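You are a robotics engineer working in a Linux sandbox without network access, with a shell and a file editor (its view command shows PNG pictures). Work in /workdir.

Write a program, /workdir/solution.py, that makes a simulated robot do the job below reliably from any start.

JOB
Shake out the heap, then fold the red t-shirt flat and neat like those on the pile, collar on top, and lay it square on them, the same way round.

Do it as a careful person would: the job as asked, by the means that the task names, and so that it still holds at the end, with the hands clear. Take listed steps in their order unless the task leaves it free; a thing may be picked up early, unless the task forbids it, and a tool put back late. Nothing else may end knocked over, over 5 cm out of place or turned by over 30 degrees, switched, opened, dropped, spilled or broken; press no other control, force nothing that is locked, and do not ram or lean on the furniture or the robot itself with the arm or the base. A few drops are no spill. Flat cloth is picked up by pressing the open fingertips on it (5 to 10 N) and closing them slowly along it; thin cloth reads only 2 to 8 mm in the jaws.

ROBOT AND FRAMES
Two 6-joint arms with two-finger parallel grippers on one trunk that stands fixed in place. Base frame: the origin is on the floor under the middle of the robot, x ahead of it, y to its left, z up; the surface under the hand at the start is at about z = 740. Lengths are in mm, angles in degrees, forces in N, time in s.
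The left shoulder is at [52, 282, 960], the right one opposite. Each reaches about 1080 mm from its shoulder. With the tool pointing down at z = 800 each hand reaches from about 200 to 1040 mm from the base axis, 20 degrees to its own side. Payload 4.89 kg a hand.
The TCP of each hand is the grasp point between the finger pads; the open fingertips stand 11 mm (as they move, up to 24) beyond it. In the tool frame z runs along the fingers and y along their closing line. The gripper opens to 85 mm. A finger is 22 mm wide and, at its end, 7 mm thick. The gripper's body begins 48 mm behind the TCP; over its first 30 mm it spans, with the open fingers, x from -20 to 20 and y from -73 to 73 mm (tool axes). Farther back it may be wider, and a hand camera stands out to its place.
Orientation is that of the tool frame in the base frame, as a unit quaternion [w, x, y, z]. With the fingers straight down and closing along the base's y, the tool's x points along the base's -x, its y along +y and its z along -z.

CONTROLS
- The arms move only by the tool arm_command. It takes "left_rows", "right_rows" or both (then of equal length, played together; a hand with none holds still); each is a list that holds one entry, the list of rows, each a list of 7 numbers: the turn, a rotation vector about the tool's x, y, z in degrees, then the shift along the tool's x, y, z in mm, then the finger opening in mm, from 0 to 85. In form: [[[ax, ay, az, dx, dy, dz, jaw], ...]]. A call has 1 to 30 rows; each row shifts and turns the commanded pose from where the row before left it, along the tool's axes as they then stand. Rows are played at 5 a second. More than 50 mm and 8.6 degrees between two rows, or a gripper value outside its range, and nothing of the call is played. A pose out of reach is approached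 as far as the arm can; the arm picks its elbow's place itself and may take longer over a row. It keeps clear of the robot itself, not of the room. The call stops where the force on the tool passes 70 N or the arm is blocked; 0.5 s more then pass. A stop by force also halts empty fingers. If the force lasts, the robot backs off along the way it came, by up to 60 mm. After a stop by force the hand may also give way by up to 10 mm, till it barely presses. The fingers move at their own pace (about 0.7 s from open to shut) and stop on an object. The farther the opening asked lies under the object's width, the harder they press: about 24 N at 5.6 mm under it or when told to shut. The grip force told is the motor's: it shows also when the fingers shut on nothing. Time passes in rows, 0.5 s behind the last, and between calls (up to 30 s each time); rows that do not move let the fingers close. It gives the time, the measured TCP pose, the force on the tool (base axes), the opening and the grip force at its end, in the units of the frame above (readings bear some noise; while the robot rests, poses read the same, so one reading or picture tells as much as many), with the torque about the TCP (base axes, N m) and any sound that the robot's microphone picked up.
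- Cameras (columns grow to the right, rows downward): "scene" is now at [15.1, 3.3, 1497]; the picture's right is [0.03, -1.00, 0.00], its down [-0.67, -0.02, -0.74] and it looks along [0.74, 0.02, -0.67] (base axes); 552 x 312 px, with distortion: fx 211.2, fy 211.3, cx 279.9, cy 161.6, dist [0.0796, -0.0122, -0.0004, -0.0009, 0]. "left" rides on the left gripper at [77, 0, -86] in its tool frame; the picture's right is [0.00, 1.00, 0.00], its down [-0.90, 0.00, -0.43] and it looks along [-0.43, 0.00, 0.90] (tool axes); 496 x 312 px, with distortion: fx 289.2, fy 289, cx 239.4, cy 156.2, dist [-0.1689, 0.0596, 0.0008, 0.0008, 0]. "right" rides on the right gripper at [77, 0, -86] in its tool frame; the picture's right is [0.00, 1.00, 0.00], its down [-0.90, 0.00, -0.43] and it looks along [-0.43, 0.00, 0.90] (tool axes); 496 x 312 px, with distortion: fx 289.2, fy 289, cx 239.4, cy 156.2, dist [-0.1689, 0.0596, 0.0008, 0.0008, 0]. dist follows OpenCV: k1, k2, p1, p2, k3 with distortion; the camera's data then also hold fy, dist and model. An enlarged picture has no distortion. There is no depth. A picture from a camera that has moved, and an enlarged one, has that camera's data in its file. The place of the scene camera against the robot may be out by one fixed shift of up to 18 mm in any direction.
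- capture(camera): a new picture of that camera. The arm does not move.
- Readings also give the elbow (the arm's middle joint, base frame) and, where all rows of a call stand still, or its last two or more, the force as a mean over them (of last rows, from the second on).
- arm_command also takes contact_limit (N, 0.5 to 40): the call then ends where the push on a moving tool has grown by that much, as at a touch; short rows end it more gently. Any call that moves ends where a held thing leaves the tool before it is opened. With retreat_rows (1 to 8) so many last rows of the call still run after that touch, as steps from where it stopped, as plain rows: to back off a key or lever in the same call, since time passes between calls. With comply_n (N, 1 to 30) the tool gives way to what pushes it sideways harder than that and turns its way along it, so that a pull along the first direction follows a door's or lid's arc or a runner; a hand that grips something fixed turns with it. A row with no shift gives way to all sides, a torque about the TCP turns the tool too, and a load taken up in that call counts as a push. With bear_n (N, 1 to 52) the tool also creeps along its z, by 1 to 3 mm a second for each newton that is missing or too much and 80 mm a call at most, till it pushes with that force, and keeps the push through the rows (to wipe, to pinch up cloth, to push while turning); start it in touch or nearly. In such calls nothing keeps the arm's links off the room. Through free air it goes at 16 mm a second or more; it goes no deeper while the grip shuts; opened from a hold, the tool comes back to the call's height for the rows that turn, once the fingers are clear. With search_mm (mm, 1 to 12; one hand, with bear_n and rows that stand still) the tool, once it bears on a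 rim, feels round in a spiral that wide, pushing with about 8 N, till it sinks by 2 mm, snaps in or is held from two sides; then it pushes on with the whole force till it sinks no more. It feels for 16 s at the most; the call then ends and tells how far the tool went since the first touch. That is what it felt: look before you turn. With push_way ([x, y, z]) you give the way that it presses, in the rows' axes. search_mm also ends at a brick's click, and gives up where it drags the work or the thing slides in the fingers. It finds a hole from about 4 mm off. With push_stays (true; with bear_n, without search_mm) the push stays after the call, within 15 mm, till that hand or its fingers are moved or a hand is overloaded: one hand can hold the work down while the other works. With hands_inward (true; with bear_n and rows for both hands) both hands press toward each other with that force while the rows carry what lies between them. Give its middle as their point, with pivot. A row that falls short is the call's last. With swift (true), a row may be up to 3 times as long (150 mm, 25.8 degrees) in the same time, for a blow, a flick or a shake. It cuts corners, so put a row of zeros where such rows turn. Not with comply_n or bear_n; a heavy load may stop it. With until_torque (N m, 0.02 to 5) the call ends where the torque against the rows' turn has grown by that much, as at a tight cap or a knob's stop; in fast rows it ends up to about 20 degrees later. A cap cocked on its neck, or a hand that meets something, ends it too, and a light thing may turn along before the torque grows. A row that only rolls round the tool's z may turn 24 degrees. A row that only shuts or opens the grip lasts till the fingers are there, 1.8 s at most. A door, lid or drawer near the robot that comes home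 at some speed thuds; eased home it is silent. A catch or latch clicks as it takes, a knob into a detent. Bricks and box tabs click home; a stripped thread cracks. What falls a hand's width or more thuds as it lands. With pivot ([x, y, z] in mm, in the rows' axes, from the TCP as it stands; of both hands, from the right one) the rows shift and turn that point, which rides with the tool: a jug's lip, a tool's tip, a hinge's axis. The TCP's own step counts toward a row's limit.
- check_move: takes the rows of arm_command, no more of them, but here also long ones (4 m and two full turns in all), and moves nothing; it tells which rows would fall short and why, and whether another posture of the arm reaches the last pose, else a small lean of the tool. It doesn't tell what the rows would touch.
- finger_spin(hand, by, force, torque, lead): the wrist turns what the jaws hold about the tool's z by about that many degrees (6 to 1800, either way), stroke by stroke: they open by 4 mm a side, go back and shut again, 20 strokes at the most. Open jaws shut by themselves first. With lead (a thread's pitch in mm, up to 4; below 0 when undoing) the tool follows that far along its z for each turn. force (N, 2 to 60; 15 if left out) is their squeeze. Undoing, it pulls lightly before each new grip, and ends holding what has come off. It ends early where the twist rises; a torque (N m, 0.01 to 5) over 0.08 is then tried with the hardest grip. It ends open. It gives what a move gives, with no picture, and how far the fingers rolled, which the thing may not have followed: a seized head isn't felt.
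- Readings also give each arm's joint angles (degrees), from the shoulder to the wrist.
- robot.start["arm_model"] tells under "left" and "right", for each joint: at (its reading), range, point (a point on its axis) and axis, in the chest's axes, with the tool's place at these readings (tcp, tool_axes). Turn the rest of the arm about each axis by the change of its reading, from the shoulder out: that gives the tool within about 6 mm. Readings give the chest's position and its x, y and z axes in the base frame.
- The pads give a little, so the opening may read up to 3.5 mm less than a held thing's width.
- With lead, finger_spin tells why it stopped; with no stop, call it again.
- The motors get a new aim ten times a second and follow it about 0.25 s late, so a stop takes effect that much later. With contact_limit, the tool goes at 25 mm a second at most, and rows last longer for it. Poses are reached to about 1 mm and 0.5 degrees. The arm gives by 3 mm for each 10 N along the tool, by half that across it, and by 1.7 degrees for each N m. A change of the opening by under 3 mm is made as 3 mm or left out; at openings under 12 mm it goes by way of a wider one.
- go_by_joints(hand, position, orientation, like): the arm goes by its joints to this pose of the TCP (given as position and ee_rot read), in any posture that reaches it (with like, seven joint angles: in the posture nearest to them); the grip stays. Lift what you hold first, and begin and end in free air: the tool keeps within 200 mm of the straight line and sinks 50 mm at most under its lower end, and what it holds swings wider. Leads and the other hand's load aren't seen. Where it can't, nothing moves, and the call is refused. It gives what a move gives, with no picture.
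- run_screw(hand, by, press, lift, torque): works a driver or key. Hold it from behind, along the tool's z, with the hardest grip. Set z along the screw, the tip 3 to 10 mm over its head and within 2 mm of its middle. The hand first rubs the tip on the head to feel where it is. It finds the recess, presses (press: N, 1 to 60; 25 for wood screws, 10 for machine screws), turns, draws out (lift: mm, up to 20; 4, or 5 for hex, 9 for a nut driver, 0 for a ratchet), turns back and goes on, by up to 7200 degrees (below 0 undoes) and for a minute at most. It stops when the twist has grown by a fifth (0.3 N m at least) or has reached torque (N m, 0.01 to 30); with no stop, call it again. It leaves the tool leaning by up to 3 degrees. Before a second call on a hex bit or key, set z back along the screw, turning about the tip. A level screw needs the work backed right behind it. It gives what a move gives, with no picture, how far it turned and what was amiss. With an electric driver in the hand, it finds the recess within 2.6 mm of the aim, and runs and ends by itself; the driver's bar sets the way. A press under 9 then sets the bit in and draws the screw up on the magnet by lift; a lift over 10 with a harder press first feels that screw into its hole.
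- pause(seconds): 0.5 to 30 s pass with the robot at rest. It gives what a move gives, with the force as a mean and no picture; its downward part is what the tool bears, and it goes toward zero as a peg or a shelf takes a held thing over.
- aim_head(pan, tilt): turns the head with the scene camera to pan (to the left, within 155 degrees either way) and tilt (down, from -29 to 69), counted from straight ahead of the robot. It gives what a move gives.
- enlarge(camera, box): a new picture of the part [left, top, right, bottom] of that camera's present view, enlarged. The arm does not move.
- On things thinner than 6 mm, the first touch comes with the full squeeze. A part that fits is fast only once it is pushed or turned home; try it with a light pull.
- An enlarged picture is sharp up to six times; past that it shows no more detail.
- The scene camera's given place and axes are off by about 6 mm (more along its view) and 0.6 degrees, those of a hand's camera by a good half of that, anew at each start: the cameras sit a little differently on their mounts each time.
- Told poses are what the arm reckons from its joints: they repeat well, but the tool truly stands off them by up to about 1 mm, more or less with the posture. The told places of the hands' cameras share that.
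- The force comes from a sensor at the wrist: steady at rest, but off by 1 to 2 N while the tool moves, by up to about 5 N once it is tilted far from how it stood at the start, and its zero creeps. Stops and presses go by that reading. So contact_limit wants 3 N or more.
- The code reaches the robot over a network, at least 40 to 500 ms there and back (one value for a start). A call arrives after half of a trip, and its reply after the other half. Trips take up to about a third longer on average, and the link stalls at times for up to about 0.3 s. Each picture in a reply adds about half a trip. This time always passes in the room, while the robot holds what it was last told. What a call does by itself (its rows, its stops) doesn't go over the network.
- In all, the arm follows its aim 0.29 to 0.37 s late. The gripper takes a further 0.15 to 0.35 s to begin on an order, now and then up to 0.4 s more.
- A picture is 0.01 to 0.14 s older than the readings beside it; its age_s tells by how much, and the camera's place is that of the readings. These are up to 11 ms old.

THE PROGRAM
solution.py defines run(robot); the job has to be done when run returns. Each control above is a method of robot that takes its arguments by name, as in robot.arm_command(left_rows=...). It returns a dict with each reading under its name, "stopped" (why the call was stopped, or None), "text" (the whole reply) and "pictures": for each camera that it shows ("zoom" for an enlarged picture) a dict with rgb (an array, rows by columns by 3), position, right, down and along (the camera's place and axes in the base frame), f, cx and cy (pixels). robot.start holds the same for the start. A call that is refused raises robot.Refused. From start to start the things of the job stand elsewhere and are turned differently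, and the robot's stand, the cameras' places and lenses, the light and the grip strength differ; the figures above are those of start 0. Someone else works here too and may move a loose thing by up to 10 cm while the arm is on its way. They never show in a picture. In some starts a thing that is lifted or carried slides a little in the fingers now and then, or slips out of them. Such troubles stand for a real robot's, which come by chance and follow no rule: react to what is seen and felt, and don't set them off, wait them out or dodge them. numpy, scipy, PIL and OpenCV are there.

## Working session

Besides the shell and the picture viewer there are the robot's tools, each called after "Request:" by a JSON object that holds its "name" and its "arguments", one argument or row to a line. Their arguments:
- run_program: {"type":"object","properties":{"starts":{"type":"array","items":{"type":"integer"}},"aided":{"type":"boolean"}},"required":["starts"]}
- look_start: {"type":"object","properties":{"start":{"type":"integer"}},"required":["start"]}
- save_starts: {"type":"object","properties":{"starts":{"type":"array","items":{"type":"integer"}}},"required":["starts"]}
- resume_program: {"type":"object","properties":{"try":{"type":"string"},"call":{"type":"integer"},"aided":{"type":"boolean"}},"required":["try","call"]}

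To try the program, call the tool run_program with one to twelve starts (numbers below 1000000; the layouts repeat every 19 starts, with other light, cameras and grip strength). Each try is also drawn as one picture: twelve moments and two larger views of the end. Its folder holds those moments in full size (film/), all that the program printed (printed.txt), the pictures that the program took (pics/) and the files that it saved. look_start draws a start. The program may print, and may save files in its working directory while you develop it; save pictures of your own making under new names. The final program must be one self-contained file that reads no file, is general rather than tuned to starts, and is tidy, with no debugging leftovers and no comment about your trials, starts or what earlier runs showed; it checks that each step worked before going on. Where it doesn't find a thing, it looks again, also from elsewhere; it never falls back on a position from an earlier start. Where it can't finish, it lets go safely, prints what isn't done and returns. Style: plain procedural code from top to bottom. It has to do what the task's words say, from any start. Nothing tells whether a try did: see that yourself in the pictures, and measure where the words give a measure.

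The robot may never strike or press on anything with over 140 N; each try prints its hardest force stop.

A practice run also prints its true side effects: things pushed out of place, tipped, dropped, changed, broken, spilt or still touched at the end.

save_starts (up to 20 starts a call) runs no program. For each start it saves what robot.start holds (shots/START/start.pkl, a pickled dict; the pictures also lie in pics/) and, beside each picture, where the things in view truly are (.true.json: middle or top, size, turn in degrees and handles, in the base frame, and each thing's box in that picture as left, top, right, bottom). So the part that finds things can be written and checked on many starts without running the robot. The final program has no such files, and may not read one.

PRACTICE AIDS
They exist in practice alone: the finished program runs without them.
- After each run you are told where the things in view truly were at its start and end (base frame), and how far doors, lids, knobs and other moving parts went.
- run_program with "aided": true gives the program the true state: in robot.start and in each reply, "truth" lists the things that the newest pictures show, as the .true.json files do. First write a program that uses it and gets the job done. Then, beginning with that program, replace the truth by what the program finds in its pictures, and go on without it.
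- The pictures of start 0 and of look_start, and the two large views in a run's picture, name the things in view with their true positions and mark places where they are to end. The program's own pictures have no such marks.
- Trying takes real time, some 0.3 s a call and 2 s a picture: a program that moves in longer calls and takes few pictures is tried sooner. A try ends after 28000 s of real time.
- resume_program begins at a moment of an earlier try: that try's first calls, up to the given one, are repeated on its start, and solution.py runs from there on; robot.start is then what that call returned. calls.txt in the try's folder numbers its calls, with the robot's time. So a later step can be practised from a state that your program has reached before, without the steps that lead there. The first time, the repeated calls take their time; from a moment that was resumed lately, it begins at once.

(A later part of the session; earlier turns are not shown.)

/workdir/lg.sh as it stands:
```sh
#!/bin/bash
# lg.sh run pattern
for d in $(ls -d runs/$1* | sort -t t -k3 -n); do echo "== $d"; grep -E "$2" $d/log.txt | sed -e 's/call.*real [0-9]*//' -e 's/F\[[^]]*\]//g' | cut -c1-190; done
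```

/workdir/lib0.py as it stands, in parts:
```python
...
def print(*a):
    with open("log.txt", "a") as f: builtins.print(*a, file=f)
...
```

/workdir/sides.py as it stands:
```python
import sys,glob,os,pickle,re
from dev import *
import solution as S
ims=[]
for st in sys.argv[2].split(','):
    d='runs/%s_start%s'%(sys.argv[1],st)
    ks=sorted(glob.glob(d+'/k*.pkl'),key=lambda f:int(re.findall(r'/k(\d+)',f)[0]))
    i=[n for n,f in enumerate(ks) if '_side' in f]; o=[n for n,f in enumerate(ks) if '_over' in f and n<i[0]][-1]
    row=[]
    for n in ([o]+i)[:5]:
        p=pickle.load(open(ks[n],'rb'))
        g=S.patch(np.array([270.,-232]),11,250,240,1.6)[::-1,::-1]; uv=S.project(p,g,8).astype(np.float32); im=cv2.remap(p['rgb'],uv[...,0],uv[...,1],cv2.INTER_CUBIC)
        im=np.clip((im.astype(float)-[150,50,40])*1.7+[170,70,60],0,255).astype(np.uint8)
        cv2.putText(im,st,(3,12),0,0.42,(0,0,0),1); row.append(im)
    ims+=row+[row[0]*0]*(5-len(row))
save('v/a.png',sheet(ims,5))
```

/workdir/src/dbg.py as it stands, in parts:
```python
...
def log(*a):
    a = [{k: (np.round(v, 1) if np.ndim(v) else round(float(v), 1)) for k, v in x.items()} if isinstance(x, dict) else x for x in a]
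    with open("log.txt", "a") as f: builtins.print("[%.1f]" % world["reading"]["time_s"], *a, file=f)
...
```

Request:
{"name": "run_program", "arguments": {
  "starts": [135,146,140,143,139,148,137,150,136,141,142,145],
  "aided": true
}}

```text
start 135: the program ran to its end; ended at 228 s after 109 calls; force stops 0; side effects: none; picture: runs/032_start135/film.png
truly, at the start (base frame, mm): red t-shirt middle [774.0, 45.0, 772.0], its own corners (two of the hem, then the upper outer ends) [[771.0, 123.0, 741.0], [780.0, 51.0, 741.0], [678.0, -6.0, 741.0], [842.0, 95.0, 741.0]], the middle of its top edge [754.0, -41.0, 745.0], 19% lying open; door middle [764.0, 649.0, 999.0], turned to 0.0 degrees (shut 0.0, open 100.0); light switch rocker middle [834.0, 0.0, 1193.0], turned to 7.0 degrees (shut -7.0, open 7.0); folded blue t-shirt middle [519.0, -454.0, 779.0], turned -83.0 degrees; folded yellow t-shirt middle [531.0, -445.0, 758.0], turned -85.0 degrees
truly, at the end (base frame, mm): red t-shirt middle [482.0, -22.0, 753.0], its own corners (two of the hem, then the upper outer ends) [[365.0, -55.0, 747.0], [436.0, 61.0, 763.0], [464.0, 0.0, 751.0], [464.0, 45.0, 762.0]], the middle of its top edge [386.0, 67.0, 744.0], 29% lying open; light switch rocker middle [834.0, 0.0, 1193.0], turned to 7.0 degrees (shut -7.0, open 7.0)
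truly, parts that move: door turns from 0 (shut) to 100 (open) degrees: 0 at the start, 0 to 0 on the way, 0 at the end; light switch rocker turns from -7 (shut) to 7 (open) degrees: 7 at the start, 7 to 7 on the way, 7 at the end
Not done: the red shirt doesn't lie neatly folded on the pile, because the folded shirt isn't square or not of the pile's size.

start 146: the program ran to its end; ended at 291 s after 126 calls; force stops 0; side effects: none; picture: runs/032_start146/film.png
truly, at the start (base frame, mm): red t-shirt middle [765.0, -21.0, 772.0], its own corners (two of the hem, then the upper outer ends) [[784.0, 56.0, 741.0], [771.0, -16.0, 741.0], [657.0, -41.0, 741.0], [846.0, 10.0, 746.0]], the middle of its top edge [721.0, -96.0, 745.0], 20% lying open; door middle [764.0, 549.0, 999.0], turned to 0.0 degrees (shut 0.0, open 100.0); light switch rocker middle [834.0, -100.0, 1193.0], turned to 7.0 degrees (shut -7.0, open 7.0)
truly, at the end (base frame, mm): red t-shirt middle [545.0, -634.0, 803.0], its own corners (two of the hem, then the upper outer ends) [[669.0, -593.0, 805.0], [641.0, -692.0, 798.0], [582.0, -654.0, 799.0], [551.0, -699.0, 806.0]], the middle of its top edge [650.0, -683.0, 798.0], 26% lying open; folded blue t-shirt middle [553.0, -633.0, 779.0], turned -104.0 degrees; folded yellow t-shirt middle [563.0, -633.0, 758.0], turned -107.0 degrees; white laundry board middle [559.0, -630.0, 744.0], turned -105.0 degrees
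truly, parts that move: door turns from 0 (shut) to 100 (open) degrees: 0 at the start, 0 to 0 on the way, 0 at the end; light switch rocker turns from -7 (shut) to 7 (open) degrees: 7 at the start, 7 to 7 on the way, 7 at the end

start 140: the program ran to its end; ended at 371 s after 172 calls; force stops 0; side effects: none; picture: runs/032_start140/film.png
truly, at the start (base frame, mm): red t-shirt middle [756.0, -71.0, 772.0], its own corners (two of the hem, then the upper outer ends) [[762.0, 8.0, 741.0], [760.0, -65.0, 741.0], [651.0, -106.0, 741.0], [836.0, -27.0, 741.0]], the middle of its top edge [722.0, -151.0, 745.0], 20% lying open; door middle [764.0, 549.0, 999.0], turned to 0.0 degrees (shut 0.0, open 100.0); light switch rocker middle [834.0, -100.0, 1193.0], turned to 7.0 degrees (shut -7.0, open 7.0)
truly, at the end (base frame, mm): red t-shirt middle [530.0, -570.0, 801.0], its own corners (two of the hem, then the upper outer ends) [[628.0, -483.0, 797.0], [655.0, -593.0, 804.0], [553.0, -573.0, 796.0], [548.0, -638.0, 814.0]], the middle of its top edge [644.0, -549.0, 802.0], 28% lying open; folded blue t-shirt middle [540.0, -563.0, 779.0], turned -70.0 degrees; folded yellow t-shirt middle [548.0, -554.0, 758.0], turned -72.0 degrees; white laundry board middle [543.0, -557.0, 744.0], turned -71.0 degrees
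truly, parts that move: door turns from 0 (shut) to 100 (open) degrees: 0 at the start, 0 to 0 on the way, 0 at the end; light switch rocker turns from -7 (shut) to 7 (open) degrees: 7 at the start, 7 to 7 on the way, 7 at the end

start 143: the program ran to its end; ended at 348 s after 165 calls; force stops 0; side effects: none; picture: runs/032_start143/film.png
truly, at the start (base frame, mm): red t-shirt middle [706.0, -274.0, 772.0], its own corners (two of the hem, then the upper outer ends) [[734.0, -200.0, 741.0], [712.0, -270.0, 741.0], [596.0, -279.0, 741.0], [799.0, -255.0, 741.0]], the middle of its top edge [652.0, -342.0, 745.0], 21% lying open; door middle [764.0, 350.0, 999.0], turned to 0.0 degrees (shut 0.0, open 100.0); light switch rocker middle [834.0, -300.0, 1193.0], turned to 7.0 degrees (shut -7.0, open 7.0)
truly, at the end (base frame, mm): red t-shirt middle [469.0, -779.0, 800.0], its own corners (two of the hem, then the upper outer ends) [[570.0, -675.0, 789.0], [563.0, -865.0, 807.0], [502.0, -776.0, 800.0], [501.0, -845.0, 801.0]], the middle of its top edge [591.0, -766.0, 791.0], 31% lying open; white laundry board middle [486.0, -773.0, 744.0], turned -92.0 degrees
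truly, parts that move: door turns from 0 (shut) to 100 (open) degrees: 0 at the start, 0 to 0 on the way, 0 at the end; light switch rocker turns from -7 (shut) to 7 (open) degrees: 7 at the start, 7 to 7 on the way, 7 at the end
Not done: the red shirt doesn't lie neatly folded on the pile, because the folded shirt isn't square or not of the pile's size.

start 139: the program ran to its end; ended at 316 s after 164 calls; force stops 0; side effects: none; picture: runs/032_start139/film.png
truly, at the start (base frame, mm): red t-shirt middle [783.0, -314.0, 772.0], its own corners (two of the hem, then the upper outer ends) [[755.0, -239.0, 741.0], [784.0, -306.0, 741.0], [703.0, -390.0, 741.0], [840.0, -239.0, 741.0]], the middle of its top edge [786.0, -401.0, 745.0], 20% lying open; door middle [814.0, 300.0, 999.0], turned to 0.0 degrees (shut 0.0, open 100.0); light switch rocker middle [884.0, -350.0, 1193.0], turned to 7.0 degrees (shut -7.0, open 7.0)
truly, at the end (base frame, mm): red t-shirt middle [602.0, -775.0, 801.0], its own corners (two of the hem, then the upper outer ends) [[669.0, -701.0, 791.0], [708.0, -838.0, 807.0], [654.0, -751.0, 795.0], [651.0, -807.0, 798.0]], the middle of its top edge [718.0, -727.0, 790.0], 30% lying open; folded blue t-shirt middle [597.0, -773.0, 779.0], turned -73.0 degrees; folded yellow t-shirt middle [610.0, -760.0, 758.0], turned -77.0 degrees; white laundry board middle [602.0, -764.0, 744.0], turned -74.0 degrees
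truly, parts that move: door turns from 0 (shut) to 100 (open) degrees: 0 at the start, 0 to 0 on the way, 0 at the end; light switch rocker turns from -7 (shut) to 7 (open) degrees: 7 at the start, 7 to 7 on the way, 7 at the end
Not done: the red shirt doesn't lie neatly folded on the pile, because the shirt doesn't lie square on the pile.

start 148: the program ran to its end; ended at 302 s after 159 calls; force stops 0; side effects: none; picture: runs/032_start148/film.png
truly, at the start (base frame, mm): red t-shirt middle [769.0, 8.0, 772.0], its own corners (two of the hem, then the upper outer ends) [[788.0, 85.0, 741.0], [774.0, 14.0, 741.0], [660.0, -9.0, 741.0], [859.0, 38.0, 741.0]], the middle of its top edge [722.0, -65.0, 745.0], 20% lying open; light switch rocker middle [884.0, -50.0, 1193.0], turned to 7.0 degrees (shut -7.0, open 7.0); folded blue t-shirt middle [574.0, -496.0, 779.0], turned -104.0 degrees; folded yellow t-shirt middle [584.0, -496.0, 758.0], turned -107.0 degrees; white laundry board middle [580.0, -493.0, 744.0], turned -106.0 degrees
truly, at the end (base frame, mm): red t-shirt middle [570.0, -497.0, 804.0], its own corners (two of the hem, then the upper outer ends) [[673.0, -493.0, 791.0], [666.0, -538.0, 795.0], [625.0, -489.0, 804.0], [579.0, -528.0, 805.0]], the middle of its top edge [681.0, -518.0, 791.0], 23% lying open; folded blue t-shirt middle [573.0, -496.0, 779.0], turned -104.0 degrees; folded yellow t-shirt middle [584.0, -496.0, 758.0], turned -107.0 degrees; white laundry board middle [580.0, -493.0, 744.0], turned -106.0 degrees
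truly, parts that move: light switch rocker turns from -7 (shut) to 7 (open) degrees: 7 at the start, 7 to 7 on the way, 7 at the end

start 137: the program ran to its end; ended at 180 s after 88 calls; force stops 0; side effects: none; picture: runs/032_start137/film.png
truly, at the start (base frame, mm): red t-shirt middle [827.0, -165.0, 773.0], its own corners (two of the hem, then the upper outer ends) [[828.0, -86.0, 741.0], [833.0, -159.0, 741.0], [728.0, -210.0, 741.0], [894.0, -118.0, 747.0]], the middle of its top edge [801.0, -249.0, 745.0], 19% lying open; door middle [814.0, 449.0, 999.0], turned to 0.0 degrees (shut 0.0, open 100.0); folded blue t-shirt middle [473.0, -663.0, 779.0], turned -105.0 degrees; light switch rocker middle [884.0, -200.0, 1193.0], turned to 7.0 degrees (shut -7.0, open 7.0); folded yellow t-shirt middle [483.0, -663.0, 758.0], turned -108.0 degrees; white laundry board middle [479.0, -660.0, 744.0], turned -106.0 degrees
truly, at the end (base frame, mm): red t-shirt middle [536.0, -243.0, 753.0], its own corners (two of the hem, then the upper outer ends) [[427.0, -251.0, 744.0], [542.0, -92.0, 748.0], [490.0, -273.0, 753.0], [525.0, -177.0, 750.0]], the middle of its top edge [414.0, -207.0, 742.0], 31% lying open; light switch rocker middle [884.0, -200.0, 1193.0], turned to 7.0 degrees (shut -7.0, open 7.0)
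truly, parts that move: door turns from 0 (shut) to 100 (open) degrees: 0 at the start, 0 to 0 on the way, 0 at the end; light switch rocker turns from -7 (shut) to 7 (open) degrees: 7 at the start, 7 to 7 on the way, 7 at the end
Not done: the red shirt doesn't lie neatly folded on the pile, because the folded shirt isn't square or not of the pile's size.

start 150: the program ran to its end; ended at 371 s after 171 calls; force stops 0; side effects: none; picture: runs/032_start150/film.png
truly, at the start (base frame, mm): red t-shirt middle [762.0, -69.0, 772.0], its own corners (two of the hem, then the upper outer ends) [[791.0, 6.0, 741.0], [768.0, -64.0, 741.0], [652.0, -73.0, 741.0], [855.0, -50.0, 741.0]], the middle of its top edge [707.0, -136.0, 745.0], 21% lying open; door middle [814.0, 499.0, 999.0], turned to 0.0 degrees (shut 0.0, open 100.0); light switch rocker middle [884.0, -150.0, 1193.0], turned to 7.0 degrees (shut -7.0, open 7.0)
truly, at the end (base frame, mm): red t-shirt middle [536.0, -677.0, 803.0], its own corners (two of the hem, then the upper outer ends) [[618.0, -645.0, 803.0], [646.0, -677.0, 795.0], [549.0, -624.0, 798.0], [595.0, -706.0, 809.0]], the middle of its top edge [648.0, -642.0, 794.0], 26% lying open; folded blue t-shirt middle [543.0, -673.0, 779.0], turned -70.0 degrees; folded yellow t-shirt middle [551.0, -663.0, 758.0], turned -73.0 degrees; white laundry board middle [546.0, -666.0, 744.0], turned -72.0 degrees
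truly, parts that move: door turns from 0 (shut) to 100 (open) degrees: 0 at the start, 0 to 0 on the way, 0 at the end; light switch rocker turns from -7 (shut) to 7 (open) degrees: 7 at the start, 7 to 7 on the way, 7 at the end

start 136: the program ran to its end; ended at 366 s after 171 calls; force stops 0; side effects: none; picture: runs/032_start136/film.png
truly, at the start (base frame, mm): red t-shirt middle [822.0, -139.0, 772.0], its own corners (two of the hem, then the upper outer ends) [[833.0, -61.0, 741.0], [828.0, -133.0, 741.0], [718.0, -171.0, 741.0], [890.0, -103.0, 746.0]], the middle of its top edge [786.0, -218.0, 745.0], 19% lying open; door middle [814.0, 449.0, 999.0], turned to 0.0 degrees (shut 0.0, open 100.0); light switch rocker middle [884.0, -200.0, 1193.0], turned to 7.0 degrees (shut -7.0, open 7.0); folded blue t-shirt middle [628.0, -676.0, 779.0], turned -95.0 degrees
truly, at the end (base frame, mm): red t-shirt middle [623.0, -673.0, 804.0], its own corners (two of the hem, then the upper outer ends) [[720.0, -681.0, 800.0], [703.0, -735.0, 803.0], [649.0, -638.0, 800.0], [639.0, -724.0, 806.0]], the middle of its top edge [737.0, -685.0, 789.0], 26% lying open; folded blue t-shirt middle [624.0, -675.0, 779.0], turned -95.0 degrees; folded yellow t-shirt middle [637.0, -678.0, 758.0], turned -98.0 degrees; white laundry board middle [633.0, -672.0, 744.0], turned -96.0 degrees
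truly, parts that move: door turns from 0 (shut) to 100 (open) degrees: 0 at the start, 0 to 0 on the way, 0 at the end; light switch rocker turns from -7 (shut) to 7 (open) degrees: 7 at the start, 7 to 7 on the way, 7 at the end

start 141: the program ran to its end; ended at 330 s after 145 calls; force stops 0; side effects: none; picture: runs/032_start141/film.png
truly, at the start (base frame, mm): red t-shirt middle [785.0, -129.0, 772.0], its own corners (two of the hem, then the upper outer ends) [[803.0, -52.0, 741.0], [790.0, -124.0, 741.0], [676.0, -149.0, 741.0], [874.0, -99.0, 741.0]], the middle of its top edge [740.0, -204.0, 745.0], 20% lying open; folded blue t-shirt middle [536.0, -579.0, 779.0], turned -114.0 degrees; folded yellow t-shirt middle [545.0, -575.0, 758.0], turned -117.0 degrees; white laundry board middle [543.0, -577.0, 744.0], turned -115.0 degrees; door middle [814.0, 499.0, 999.0], turned to 0.0 degrees (shut 0.0, open 100.0)
truly, at the end (base frame, mm): red t-shirt middle [521.0, -570.0, 803.0], its own corners (two of the hem, then the upper outer ends) [[631.0, -562.0, 794.0], [582.0, -642.0, 798.0], [548.0, -542.0, 806.0], [569.0, -619.0, 810.0]], the middle of its top edge [628.0, -636.0, 791.0], 28% lying open; folded blue t-shirt middle [536.0, -579.0, 779.0], turned -114.0 degrees; folded yellow t-shirt middle [545.0, -575.0, 758.0], turned -117.0 degrees; white laundry board middle [543.0, -577.0, 744.0], turned -115.0 degrees
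truly, parts that move: door turns from 0 (shut) to 100 (open) degrees: 0 at the start, 0 to 0 on the way, 0 at the end; light switch rocker turns from -7 (shut) to 7 (open) degrees: 7 at the start, 7 to 7 on the way, 7 at the end

start 142: the program ran to its end; ended at 329 s after 173 calls; force stops 0; side effects: none; picture: runs/032_start142/film.png
truly, at the start (base frame, mm): red t-shirt middle [712.0, 34.0, 772.0], its own corners (two of the hem, then the upper outer ends) [[703.0, 112.0, 741.0], [716.0, 40.0, 741.0], [617.0, -22.0, 741.0], [784.0, 93.0, 741.0]], the middle of its top edge [695.0, -51.0, 745.0], 20% lying open; door middle [714.0, 649.0, 999.0], turned to 0.0 degrees (shut 0.0, open 100.0); light switch rocker middle [784.0, 0.0, 1193.0], turned to 7.0 degrees (shut -7.0, open 7.0)
truly, at the end (base frame, mm): red t-shirt middle [425.0, -494.0, 802.0], its own corners (two of the hem, then the upper outer ends) [[506.0, -457.0, 801.0], [527.0, -520.0, 796.0], [448.0, -469.0, 806.0], [487.0, -491.0, 803.0]], the middle of its top edge [544.0, -461.0, 795.0], 28% lying open; folded blue t-shirt middle [436.0, -492.0, 779.0], turned -76.0 degrees; folded yellow t-shirt middle [446.0, -480.0, 758.0], turned -79.0 degrees; white laundry board middle [440.0, -487.0, 744.0], turned -78.0 degrees; door middle [714.0, 649.0, 999.0], turned to 0.0 degrees (shut 0.0, open 100.0)
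truly, parts that move: door turns from 0 (shut) to 100 (open) degrees: 0 at the start, 0 to 0 on the way, 0 at the end; light switch rocker turns from -7 (shut) to 7 (open) degrees: 7 at the start, 7 to 7 on the way, 7 at the end

start 145: the program ran to its end; ended at 324 s after 147 calls; force stops 0; side effects: none; picture: runs/032_start145/film.png
truly, at the start (base frame, mm): red t-shirt middle [700.0, -41.0, 772.0], its own corners (two of the hem, then the upper outer ends) [[723.0, 35.0, 741.0], [705.0, -36.0, 741.0], [590.0, -53.0, 741.0], [791.0, -16.0, 741.0]], the middle of its top edge [649.0, -112.0, 745.0], 21% lying open; door middle [764.0, 549.0, 999.0], turned to 0.0 degrees (shut 0.0, open 100.0); light switch rocker middle [834.0, -100.0, 1193.0], turned to 7.0 degrees (shut -7.0, open 7.0)
truly, at the end (base frame, mm): red t-shirt middle [504.0, -519.0, 804.0], its own corners (two of the hem, then the upper outer ends) [[624.0, -479.0, 791.0], [572.0, -608.0, 796.0], [555.0, -507.0, 812.0], [500.0, -549.0, 807.0]], the middle of its top edge [614.0, -565.0, 791.0], 27% lying open; folded blue t-shirt middle [519.0, -525.0, 779.0], turned -121.0 degrees; folded yellow t-shirt middle [528.0, -522.0, 758.0], turned -123.0 degrees; white laundry board middle [526.0, -524.0, 744.0], turned -122.0 degrees
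truly, parts that move: door turns from 0 (shut) to 100 (open) degrees: 0 at the start, 0 to 0 on the way, 0 at the end; light switch rocker turns from -7 (shut) to 7 (open) degrees: 7 at the start, 7 to 7 on the way, 7 at the end
```

```bash
cd /workdir; python sides.py 032 135,146,140,143; cp v/a.png v/b.png;  STRIP=1 python pk.py 032; ./lg.sh 032 "on pile|packet \{|GAVE|SETB" | sed -e 's/packet {.*sizes/sizes/' | head -120
```

```text
== runs/032_start135
[196.7]   sizes [4.4 0.6] out 3 corners [7. 8.]
[228.1]   sizes [19.7 11.7] out 25 corners [20. 15.]
[228.1] GAVE UP the folded shirt isn't square or not of the pile's size 
== runs/032_start136
[227.2]   sizes [-8.2  3.5] out 6 corners [ 6. 13.]
[261.0]   sizes [-3.3  5.7] out 3 corners [12. 15.]
[322.7]   on pile [[-13.0, 9.0], [-4.0, 5.0], [-0.0, -4.0]] [11.  2.] lags [ 9. -1.] slid [0.1 2. ]
[365.8]   on pile [[-1.0, 6.0], [6.0, 0.0], [7.0, -9.0]] [11. -0.] lags [9. 1.] slid [0. 0.]
[365.8]   sizes [2.3 9. ] out 4 corners [23. 13.]
== runs/032_start137
[148.1]   sizes [27.  -1.5] out 6 corners [27. 16.]
[179.9]   sizes [37.8 39.5] out 26 corners [49. 43.]
[179.9] GAVE UP the folded shirt isn't square or not of the pile's size 
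== runs/032_start139
[193.3]   sizes [ -1.1 -12.1] out 5 corners [10.  8.]
[225.2]   sizes [12.3 18. ] out 14 corners [ 9. 14.]
[277.4]   on pile [[15.0, 8.0], [7.0, 3.0], [1.0, -9.0]] [16.  7.] lags [-2.  9.] slid [0. 0.]
[316.0]   on pile [[4.0, 30.0], [-0.0, 20.0], [-11.0, 4.0]] [21. -0.] lags [5. 9.] slid [0. 0.]
[316.0]   sizes [17.2 20.2] out 11 corners [19. 27.]
[316.0] GAVE UP the shirt doesn't lie square on the pile 
== runs/032_start140
[230.3]   sizes [-2.4  0.8] out 5 corners [6. 9.]
[268.9]   sizes [9.7 5.5] out 8 corners [16. 22.]
[326.1]   on pile [[1.0, 22.0], [-3.0, 14.0], [2.0, -2.0]] [ 7. 11.] lags [  8. -11.] slid [0. 0.]
[370.3]   on pile [[12.0, 20.0], [6.0, 12.0], [4.0, -4.0]] [ 6. 10.] lags [  7. -10.] slid [0. 0.]
[370.3]   sizes [16.1 10.9] out 11 corners [21. 21.]
== runs/032_start141
[232.2]   sizes [ 2.4 -5. ] out 3 corners [7. 9.]
[268.7]   sizes [10.8 15.5] out 5 corners [12. 10.]
[329.1]   on pile [[7.0, 11.0], [6.0, 6.0], [4.0, -2.0]] [ 7. 15.] lags [ -2. -15.] slid [0. 0.]
[329.1]   sizes [ 9.1 18.7] out 6 corners [23. 12.]
== runs/032_start142
[208.6]   sizes [5.5 2.7] out 5 corners [5. 5.]
[244.6]   sizes [13.1 10.2] out 5 corners [ 9. 14.]
[292.4]   on pile [[-5.0, 20.0], [-0.0, 15.0], [5.0, 4.0]] [10. 11.] lags [  2. -11.] slid [0. 0.]
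[328.9]   on pile [[7.0, 14.0], [9.0, 8.0], [7.0, -5.0]] [6. 7.] lags [ 2. -7.] slid [0. 0.]
[328.9]   sizes [12.  14.4] out 5 corners [14.  9.]
== runs/032_start143
[209.2]   sizes [5.6 1.3] out 8 corners [13. 11.]
[249.7]   sizes [20.9 10.6] out 9 corners [18. 13.]
[305.4]   on pile [[19.0, 1.0], [15.0, -3.0], [7.0, -11.0]] [ 8. 12.] lags [-12.  -0.] slid [0. 0.]
[347.3]   on pile [[15.0, 23.0], [11.0, 13.0], [1.0, 1.0]] [12.  8.] lags [-8.  2.] slid [0. 0.]
[347.3]   sizes [22.4 27.9] out 14 corners [28. 26.]
[347.3] GAVE UP the folded shirt isn't square or not of the pile's size 
== runs/032_start145
[232.4]   sizes [-1.4  0.8] out 7 corners [15.  7.]
[266.8]   sizes [19.5 15.6] out 8 corners [15. 23.]
[323.1]   on pile [[10.0, 4.0], [2.0, 6.0], [-6.0, 6.0]] [ 6. 16.] lags [-6. -8.] slid [0. 0.]
[323.1]   sizes [ 5.3 19.1] out 6 corners [27. 19.]
== runs/032_start146
[195.5]   sizes [ 7.5 -4.9] out 3 corners [ 8. 15.]
[231.8]   sizes [12.8 -5.3] out 4 corners [13. 12.]
[289.9]   on pile [[3.0, 12.0], [-6.0, 9.0], [1.0, 2.0]] [3. 0.] lags [ 7. -0.] slid [0. 0.]
[289.9]   sizes [3.6 3.9] out 12 corners [16. 16.]
== runs/032_start148
[177.1]   sizes [-26.   -1.8] out 4 corners [10.  7.]
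[211.1]   sizes [-24.4   3. ] out 5 corners [ 8. 17.]
[265.2]   on pile [[1.0, -20.0], [-5.0, -17.0], [-12.0, -19.0]] [8. 4.] lags [-4.  6.] slid [0. 0.]
[302.2]   on pile [[-7.0, -8.0], [-11.0, -10.0], [-14.0, -15.0]] [11. -2.] lags [2. 6.] slid [0.2 1. ]
[302.2]   sizes [-22.4   9.7] out 5 corners [ 6. 14.]
== runs/032_start150
[231.2]   sizes [-3.5  5.8] out 4 corners [ 8. 12.]
[267.9]   sizes [-1.8  2.5] out 4 corners [4. 9.]
[325.0]   on pile [[14.0, -11.0], [13.0, -9.0], [-3.0, -10.0]] [3. 5.] lags [-5.  2.] slid [0. 0.]
[369.8]   on pile [[0.0, 7.0], [-4.0, 5.0], [-8.0, -3.0]] [8. 1.] lags [1. 3.] slid [0. 0.]
[369.8]   sizes [-0.6  8.1] out 6 corners [ 6. 17.]
```

View /workdir/v/b.png

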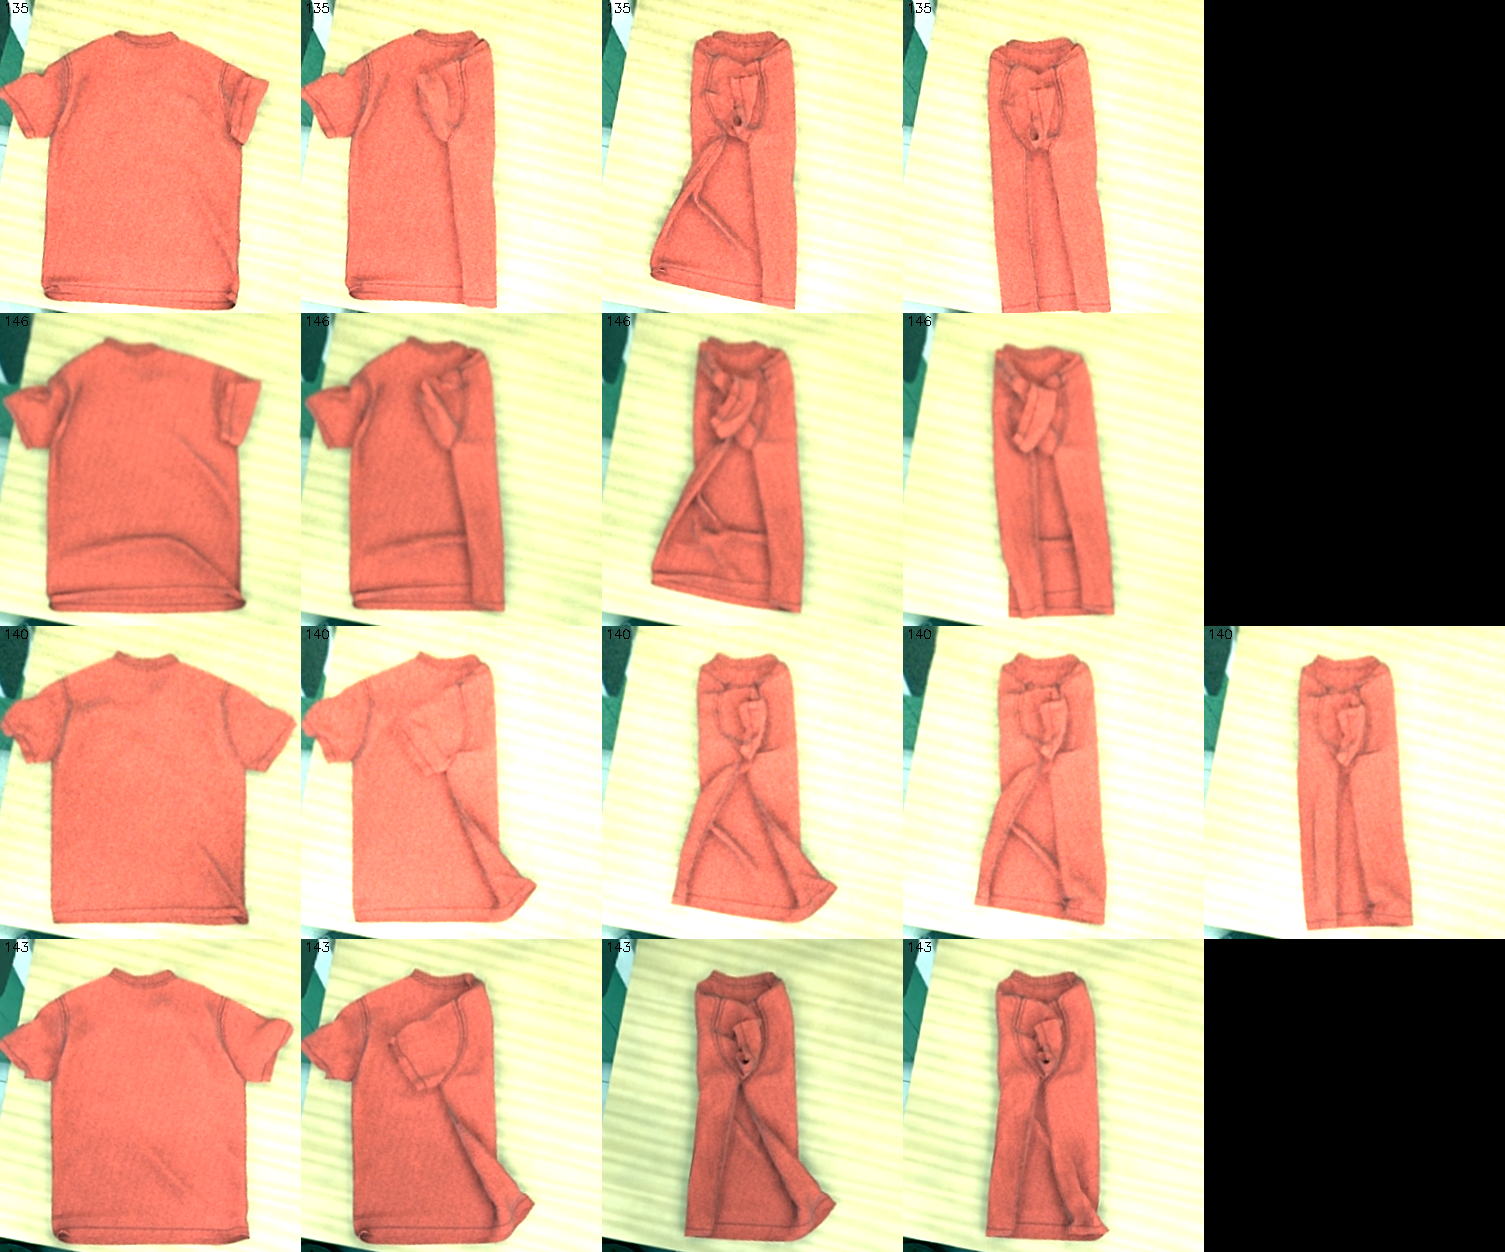

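View /workdir/v/a.png

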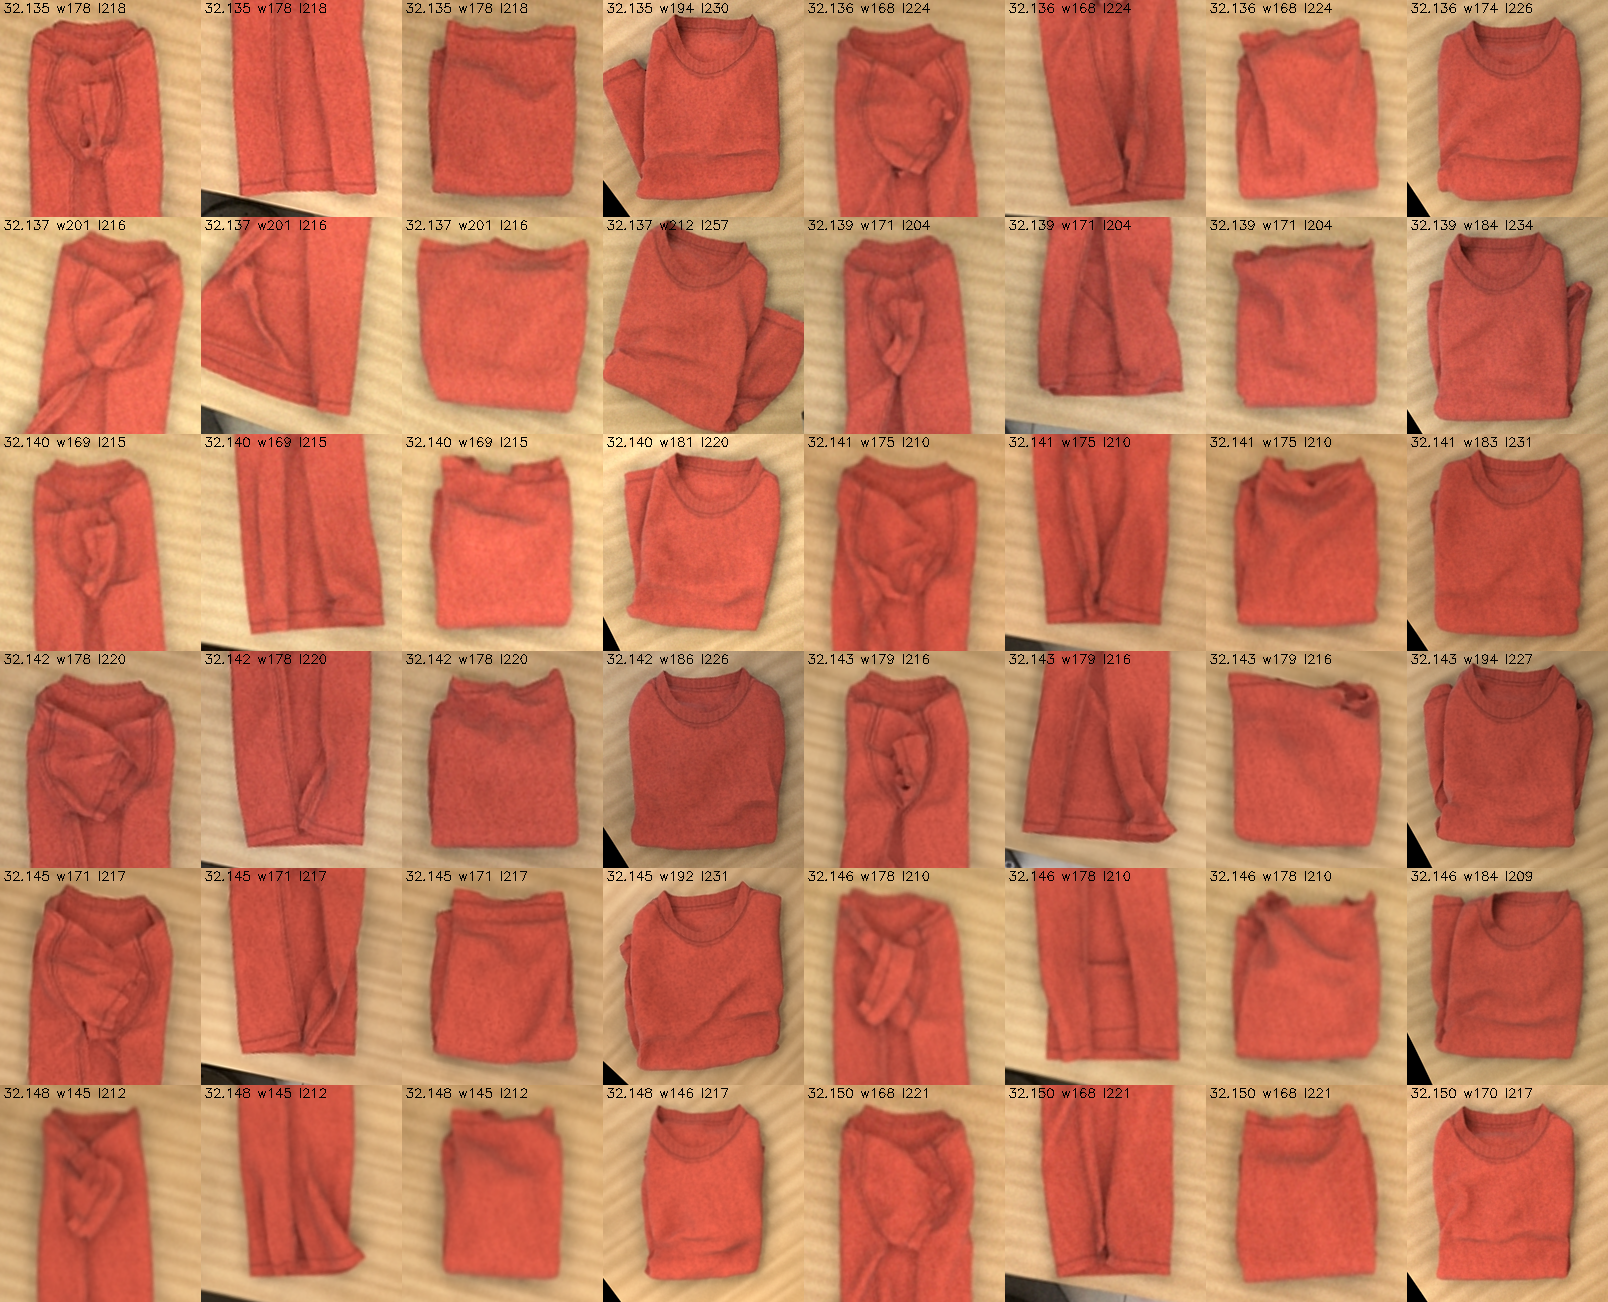

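```bash
cd /workdir; cat > off.py <<'E'
import glob,re,sys,ast,numpy as np
for run in sys.argv[1].split(','):
  for d in sorted(glob.glob(f'runs/{run}_start*'),key=lambda d:int(d.split('start')[1])):
    L=open(d+'/log.txt').read().splitlines()
    for n,l in enumerate(L):
        if '  edges' in l:
            e=np.array(ast.literal_eval(l.split('edges')[1].strip()))
            ps=[x for x in L[n:] if 'packet {' in x][:2]
            qs=[eval(x.split('packet')[1].split('sizes')[0],dict(array=np.array)) for x in ps]
            o=[int(x.split(' out ')[1].split()[0]) for x in ps]
            print(d[5:],'mid',((e[0]-e[1])/2).round().astype(int),'w',(e[0]+e[1]).astype(int),'pw',[round(q['width']) for q in qs],'out',o,'head',[round(q['heading']) for q in qs])
E
python off.py 025,026,027,031,032
```

```text
Traceback (most recent call last):
  File "/workdir/off.py", line 10, in <module>
    o=[int(x.split(' out ')[1].split()[0]) for x in ps]
           ~~~~~~~~~~~~~~~~^^^
IndexError: list index out of range
```

```bash
cd /workdir; python off.py 026,027,031,032 2>&1 | tail -70
```

```text
026_start41 mid [-3 -2 -3 -2 -2 -4 -4 -2] w [164 178 178 183 181 174 167 159] pw [171, 173] out [6, 7] head [13, 148]
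026_start41 mid [-4 -2  0  4  4  2  0  0] w [159 171 174 166 164 163 157 150] pw [166, 168] out [4, 3] head [6, 151]
026_start56 mid [ 2 -2 -4 -3 -4 -4 -2 -2] w [175 181 179 180 181 177 165 155] pw [175, 181] out [8, 4] head [13, 140]
026_start56 mid [-2 -3 -1  2  0 -1 -2 -2] w [173 178 182 180 177 172 167 151] pw [171, 176] out [6, 3] head [11, 144]
026_start65 mid [-4 -6  0  0  2  2  0 -1] w [160 171 168 177 178 173 164 154] pw [166, 187] out [10, 3] head [9, 144]
026_start65 mid [-6 -5 -2  0  1  2  0  0] w [166 166 177 187 184 175 166 159] pw [173, 178] out [9, 3] head [9, 148]
026_start67 mid [-4 -6 -4 -1  0  0 -2 -1] w [171 173 173 176 173 169 171 160] pw [171, 182] out [7, 7] head [13, 146]
026_start67 mid [-4 -4  0  0  1  0  0  0] w [161 172 185 186 186 179 169 157] pw [172, 182] out [11, 9] head [6, 148]
026_start73 mid [-5 -6 -5 -4 -2  0  0  0] w [172 182 186 185 181 173 165 153] pw [175, 183] out [9, 2] head [11, 145]
026_start73 mid [ 2  0 -4 -5  0 -2  0  2] w [173 183 179 180 183 176 167 151] pw [178, 180] out [7, 4] head [20, 144]
026_start76 mid [-2  0  0  0 -1 -2 -2 -1] w [165 179 175 176 174 172 163 154] pw [169, 170] out [5, 3] head [14, 142]
026_start76 mid [  0  -1   0   0  -1  -2  -6 -10] w [167 170 172 173 170 162 156 143] pw [165, 174] out [6, 4] head [17, 143]
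026_start80 mid [ 3  0 -1 -2 -2  0  2  2] w [168 175 178 184 182 177 171 158] pw [170, 172] out [6, 3] head [13, 144]
026_start80 mid [-2 -4  0  2  2 -1 -4 -8] w [158 170 173 179 179 172 160 146] pw [164, 172] out [12, 4] head [12, 144]
026_start81 mid [-4 -4  0  2  2 -4 -4 -7] w [167 179 183 184 183 183 175 166] pw [174, 194] out [9, 4] head [9, 150]
026_start81 mid [ 0 -7 -6 -4 -6 -6 -8 -8] w [159 164 171 171 173 175 173 163] pw [172, 190] out [4, 9] head [15, 143]
026_start81 mid [ 8  0 -2 -2 -4 -4 -5 -6] w [142 161 167 169 171 173 170 158] pw [172, 190] out [4, 9] head [15, 143]
026_start81 mid [ 9  0 -2 -3 -4 -5 -6 -6] w [140 161 165 168 170 172 171 158] pw [172, 190] out [4, 9] head [15, 143]
026_start82 mid [ 4  4  3  2 -2 -4 -5 -6] w [163 168 170 176 182 181 174 160] pw [181, 192] out [8, 10] head [12, 149]
026_start82 mid [ 0 -4  0  0  0  0  2  0] w [173 181 186 188 186 179 171 154] pw [175, 181] out [6, 4] head [13, 145]
026_start87 mid [-8 -6 -4 -4 -3 -4 -5 -3] w [172 187 189 192 186 178 174 164] pw [174, 181] out [7, 4] head [5, 149]
026_start87 mid [ -3  -8 -13 -10  -8  -7  -6  -6] w [186 191 190 191 185 176 170 157] pw [180, 192] out [8, 5] head [17, 139]
026_start88 mid [ 6  3  6  8  6  2 -2 -4] w [152 168 175 173 176 173 166 157] pw [165, 174] out [6, 6] head [6, 149]
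026_start96 mid [ 0 -2 -2 -1  1  2  4  5] w [167 179 185 190 188 186 173 158] pw [172, 182] out [11, 6] head [15, 147]
026_start96 mid [ 1 -2  0  1  2  6  4  4] w [164 180 188 190 189 178 169 159] pw [172, 191] out [10, 3] head [10, 144]
027_start114 mid [ 0 -2  0  1  0 -4 -4 -6] w [153 157 161 164 166 171 169 158] pw [158, 165] out [5, 4] head [12, 149]
027_start115 mid [-5 -6 -4 -6 -6 -6 -6 -8] w [162 165 176 181 181 174 171 159] pw [172, 179] out [7, 5] head [14, 152]
027_start119 mid [ 0 -4 -4 -1  0  2  2  2] w [164 170 174 172 173 171 165 152] pw [166, 172] out [6, 2] head [13, 146]
027_start123 mid [5 3 5 6 6 6 6 3] w [162 166 170 176 177 171 163 160] pw [169, 190] out [9, 6] head [11, 145]
027_start124 mid [-3 -3 -2  0  0  0 -1 -2] w [152 168 173 175 179 175 170 155] pw [167, 175] out [6, 5] head [14, 146]
027_start124 mid [-2 -2 -2  0  0  0 -1 -5] w [144 163 167 168 173 171 164 150] pw [167, 175] out [6, 5] head [14, 146]
027_start124 mid [ 0 -4 -3 -2 -1  0  0  0] w [171 177 186 188 188 180 169 159] pw [177, 186] out [6, 4] head [18, 146]
027_start126 mid [-5 -8 -6 -6 -5 -2  0  0] w [166 168 170 171 172 176 178 165] pw [171, 188] out [4, 13] head [15, 146]
027_start126 mid [0 0 2 2 2 2 0 0] w [180 192 194 193 188 178 167 154] pw [185, 194] out [7, 5] head [8, 145]
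027_start127 mid [ -4  -8  -6  -4  -5  -7 -10  -9] w [166 171 177 182 186 182 175 168] pw [179, 173] out [8, 7] head [10, 147]
027_start128 mid [1 1 3 6 6 8 4 1] w [162 172 176 180 175 164 163 158] pw [165, 170] out [6, 8] head [7, 147]
027_start129 mid [ 0  0  0  0 -1 -2 -2 -2] w [167 183 187 191 188 183 175 163] pw [179, 189] out [9, 6] head [13, 148]
027_start130 mid [ 4  2 -2 -3 -3 -3 -3 -3] w [155 164 171 176 176 174 170 164] pw [170, 174] out [9, 8] head [12, 146]
027_start131 mid [-16 -16 -15 -12 -13 -12 -11 -10] w [169 182 180 181 178 174 168 154] pw [172, 178] out [6, 3] head [12, 146]
027_start132 mid [ -2  -3  -2  -1  -4  -6  -8 -10] w [163 172 178 184 185 179 170 161] pw [176, 172] out [8, 12] head [13, 150]
031_start135 mid [8 8 8 9 8 8 6 0] w [169 179 181 184 185 180 165 155] pw [177, 213] out [10, 12] head [11, 146]
031_start136 mid [ 3  1  4  6  6  4 -3 -6] w [162 170 175 178 182 184 180 172] pw [184, 195] out [10, 5] head [6, 145]
031_start137 mid [ 0 -2 -2 -2 -1 -1 -2 -2] w [165 169 171 177 176 176 172 161] pw [171, 183] out [5, 4] head [11, 149]
031_start139 mid [-10 -10 -10  -8  -8  -4  -4  -2] w [176 186 185 185 182 173 165 157] pw [178, 187] out [4, 3] head [11, 146]
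031_start140 mid [0 0 1 2 2 1 6 2] w [165 178 180 182 180 178 161 153] pw [172, 196] out [11, 10] head [12, 145]
031_start141 mid [ 0 -2 -3 -4 -4 -6 -8 -6] w [163 180 172 175 173 171 159 147] pw [171, 175] out [9, 3] head [14, 143]
031_start142 mid [-4 -3  0  0  0 -2 -2 -3] w [177 188 186 191 191 184 175 166] pw [184, 184] out [5, 8] head [10, 148]
031_start143 mid [4 4 4 6 2 4 3 3] w [170 183 181 177 181 175 168 154] pw [174, 191] out [7, 3] head [14, 142]
031_start145 mid [-2 -2  2  2  2  2  1  0] w [168 179 179 183 179 175 168 154] pw [172, 178] out [6, 5] head [13, 146]
031_start146 mid [2 4 6 6 6 4 4 0] w [167 179 177 183 181 175 162 157] pw [177, 223] out [7, 19] head [9, 153]
031_start148 mid [ 1  0 -2 -2 -1  0  0  1] w [168 179 181 187 188 184 173 162] pw [175, 176] out [8, 8] head [13, 148]
031_start150 mid [0 0 4 0 2 4 4 4] w [164 171 167 173 174 169 157 147] pw [166, 193] out [5, 8] head [8, 145]
032_start135 mid [ -2  -2  -6  -7  -7 -12 -15 -19] w [159 167 169 170 166 174 176 174] pw [178, 194] out [3, 25] head [13, 143]
032_start136 mid [-8 -4  0 -2  0 -2 -4 -4] w [163 173 173 177 175 171 165 160] pw [168, 174] out [6, 3] head [5, 145]
032_start137 mid [ 0  0  2  2  6 20 28 26] w [160 165 166 166 171 203 219 218] pw [201, 212] out [6, 26] head [19, 172]
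032_start139 mid [ 2  0  0 -1  1  8  8  6] w [145 149 153 156 162 164 177 182] pw [171, 184] out [5, 14] head [8, 147]
032_start140 mid [  2   2   0   1   0  -2  -6 -10] w [150 155 158 164 165 165 173 173] pw [169, 181] out [5, 8] head [10, 152]
032_start141 mid [-2 -4  0  2  2  0 -4 -4] w [179 177 176 177 172 167 161 149] pw [175, 183] out [3, 5] head [11, 145]
032_start142 mid [-3  0  2  0 -1 -2 -4 -4] w [174 188 184 180 178 174 169 156] pw [178, 186] out [5, 5] head [12, 146]
032_start143 mid [-2 -4 -3 -2  1  5 11 14] w [152 155 158 157 164 170 178 181] pw [179, 194] out [8, 9] head [13, 150]
032_start145 mid [-1  0  2  4  4  4  0 -2] w [162 178 176 172 169 157 156 150] pw [171, 192] out [7, 8] head [12, 133]
032_start146 mid [  0  -2  -4  -5  -9 -13 -18 -22] w [149 161 166 168 172 174 174 167] pw [178, 184] out [3, 4] head [13, 153]
032_start148 mid [ 4  0  2  2  2  2  2 -6] w [124 133 141 146 148 144 135 139] pw [145, 146] out [4, 5] head [12, 143]
032_start150 mid [ 0 -1  2  2  4  6  4  3] w [162 172 169 169 168 168 162 152] pw [168, 170] out [4, 4] head [10, 145]
```

```bash
cd /workdir; python endv.py 032 all 6 136,141,142,145,150,146,140; ./lg.sh 032 "seam|^\S+ +T " | awk '/==/{if(a)print a; print; a=""} /seam/{s=$0} / T /{a=s" | "$NF} END{print a}'
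```

```text
== runs/032_start135
[126.5]   seam 0.011 depth 78 aside 32 crease 0.008 | 36.0
== runs/032_start136
[365.8]   seam 0.039 depth 70 aside 14 crease 0.006 | 85.0
== runs/032_start137
[90.8]   seam 0.008 depth 82 aside 22 crease 0.008 | 44.0
== runs/032_start139
[316.0]   seam 0.036 depth 73 aside 18 crease 0.005 | 81.0
== runs/032_start140
[370.3]   seam 0.036 depth 77 aside -12 crease 0.007 | 83.0
== runs/032_start141
[329.1]   seam 0.04 depth 53 aside -8 crease 0.008 | 83.0
== runs/032_start142
[328.9]   seam 0.035 depth 72 aside 18 crease 0.007 | 83.0
== runs/032_start143
[347.3]   seam 0.038 depth 79 aside 22 crease 0.008 | 79.0
== runs/032_start145
[323.1]   seam 0.039 depth 55 aside 8 crease 0.008 | 87.0
== runs/032_start146
[289.9]   seam 0.035 depth 60 aside -12 crease 0.007 | 83.0
== runs/032_start148
[302.2]   seam 0.038 depth 66 aside 2 crease 0.006 | 86.0
== runs/032_start150
[369.8]   seam 0.039 depth 72 aside -6 crease 0.026 | 86.0
```

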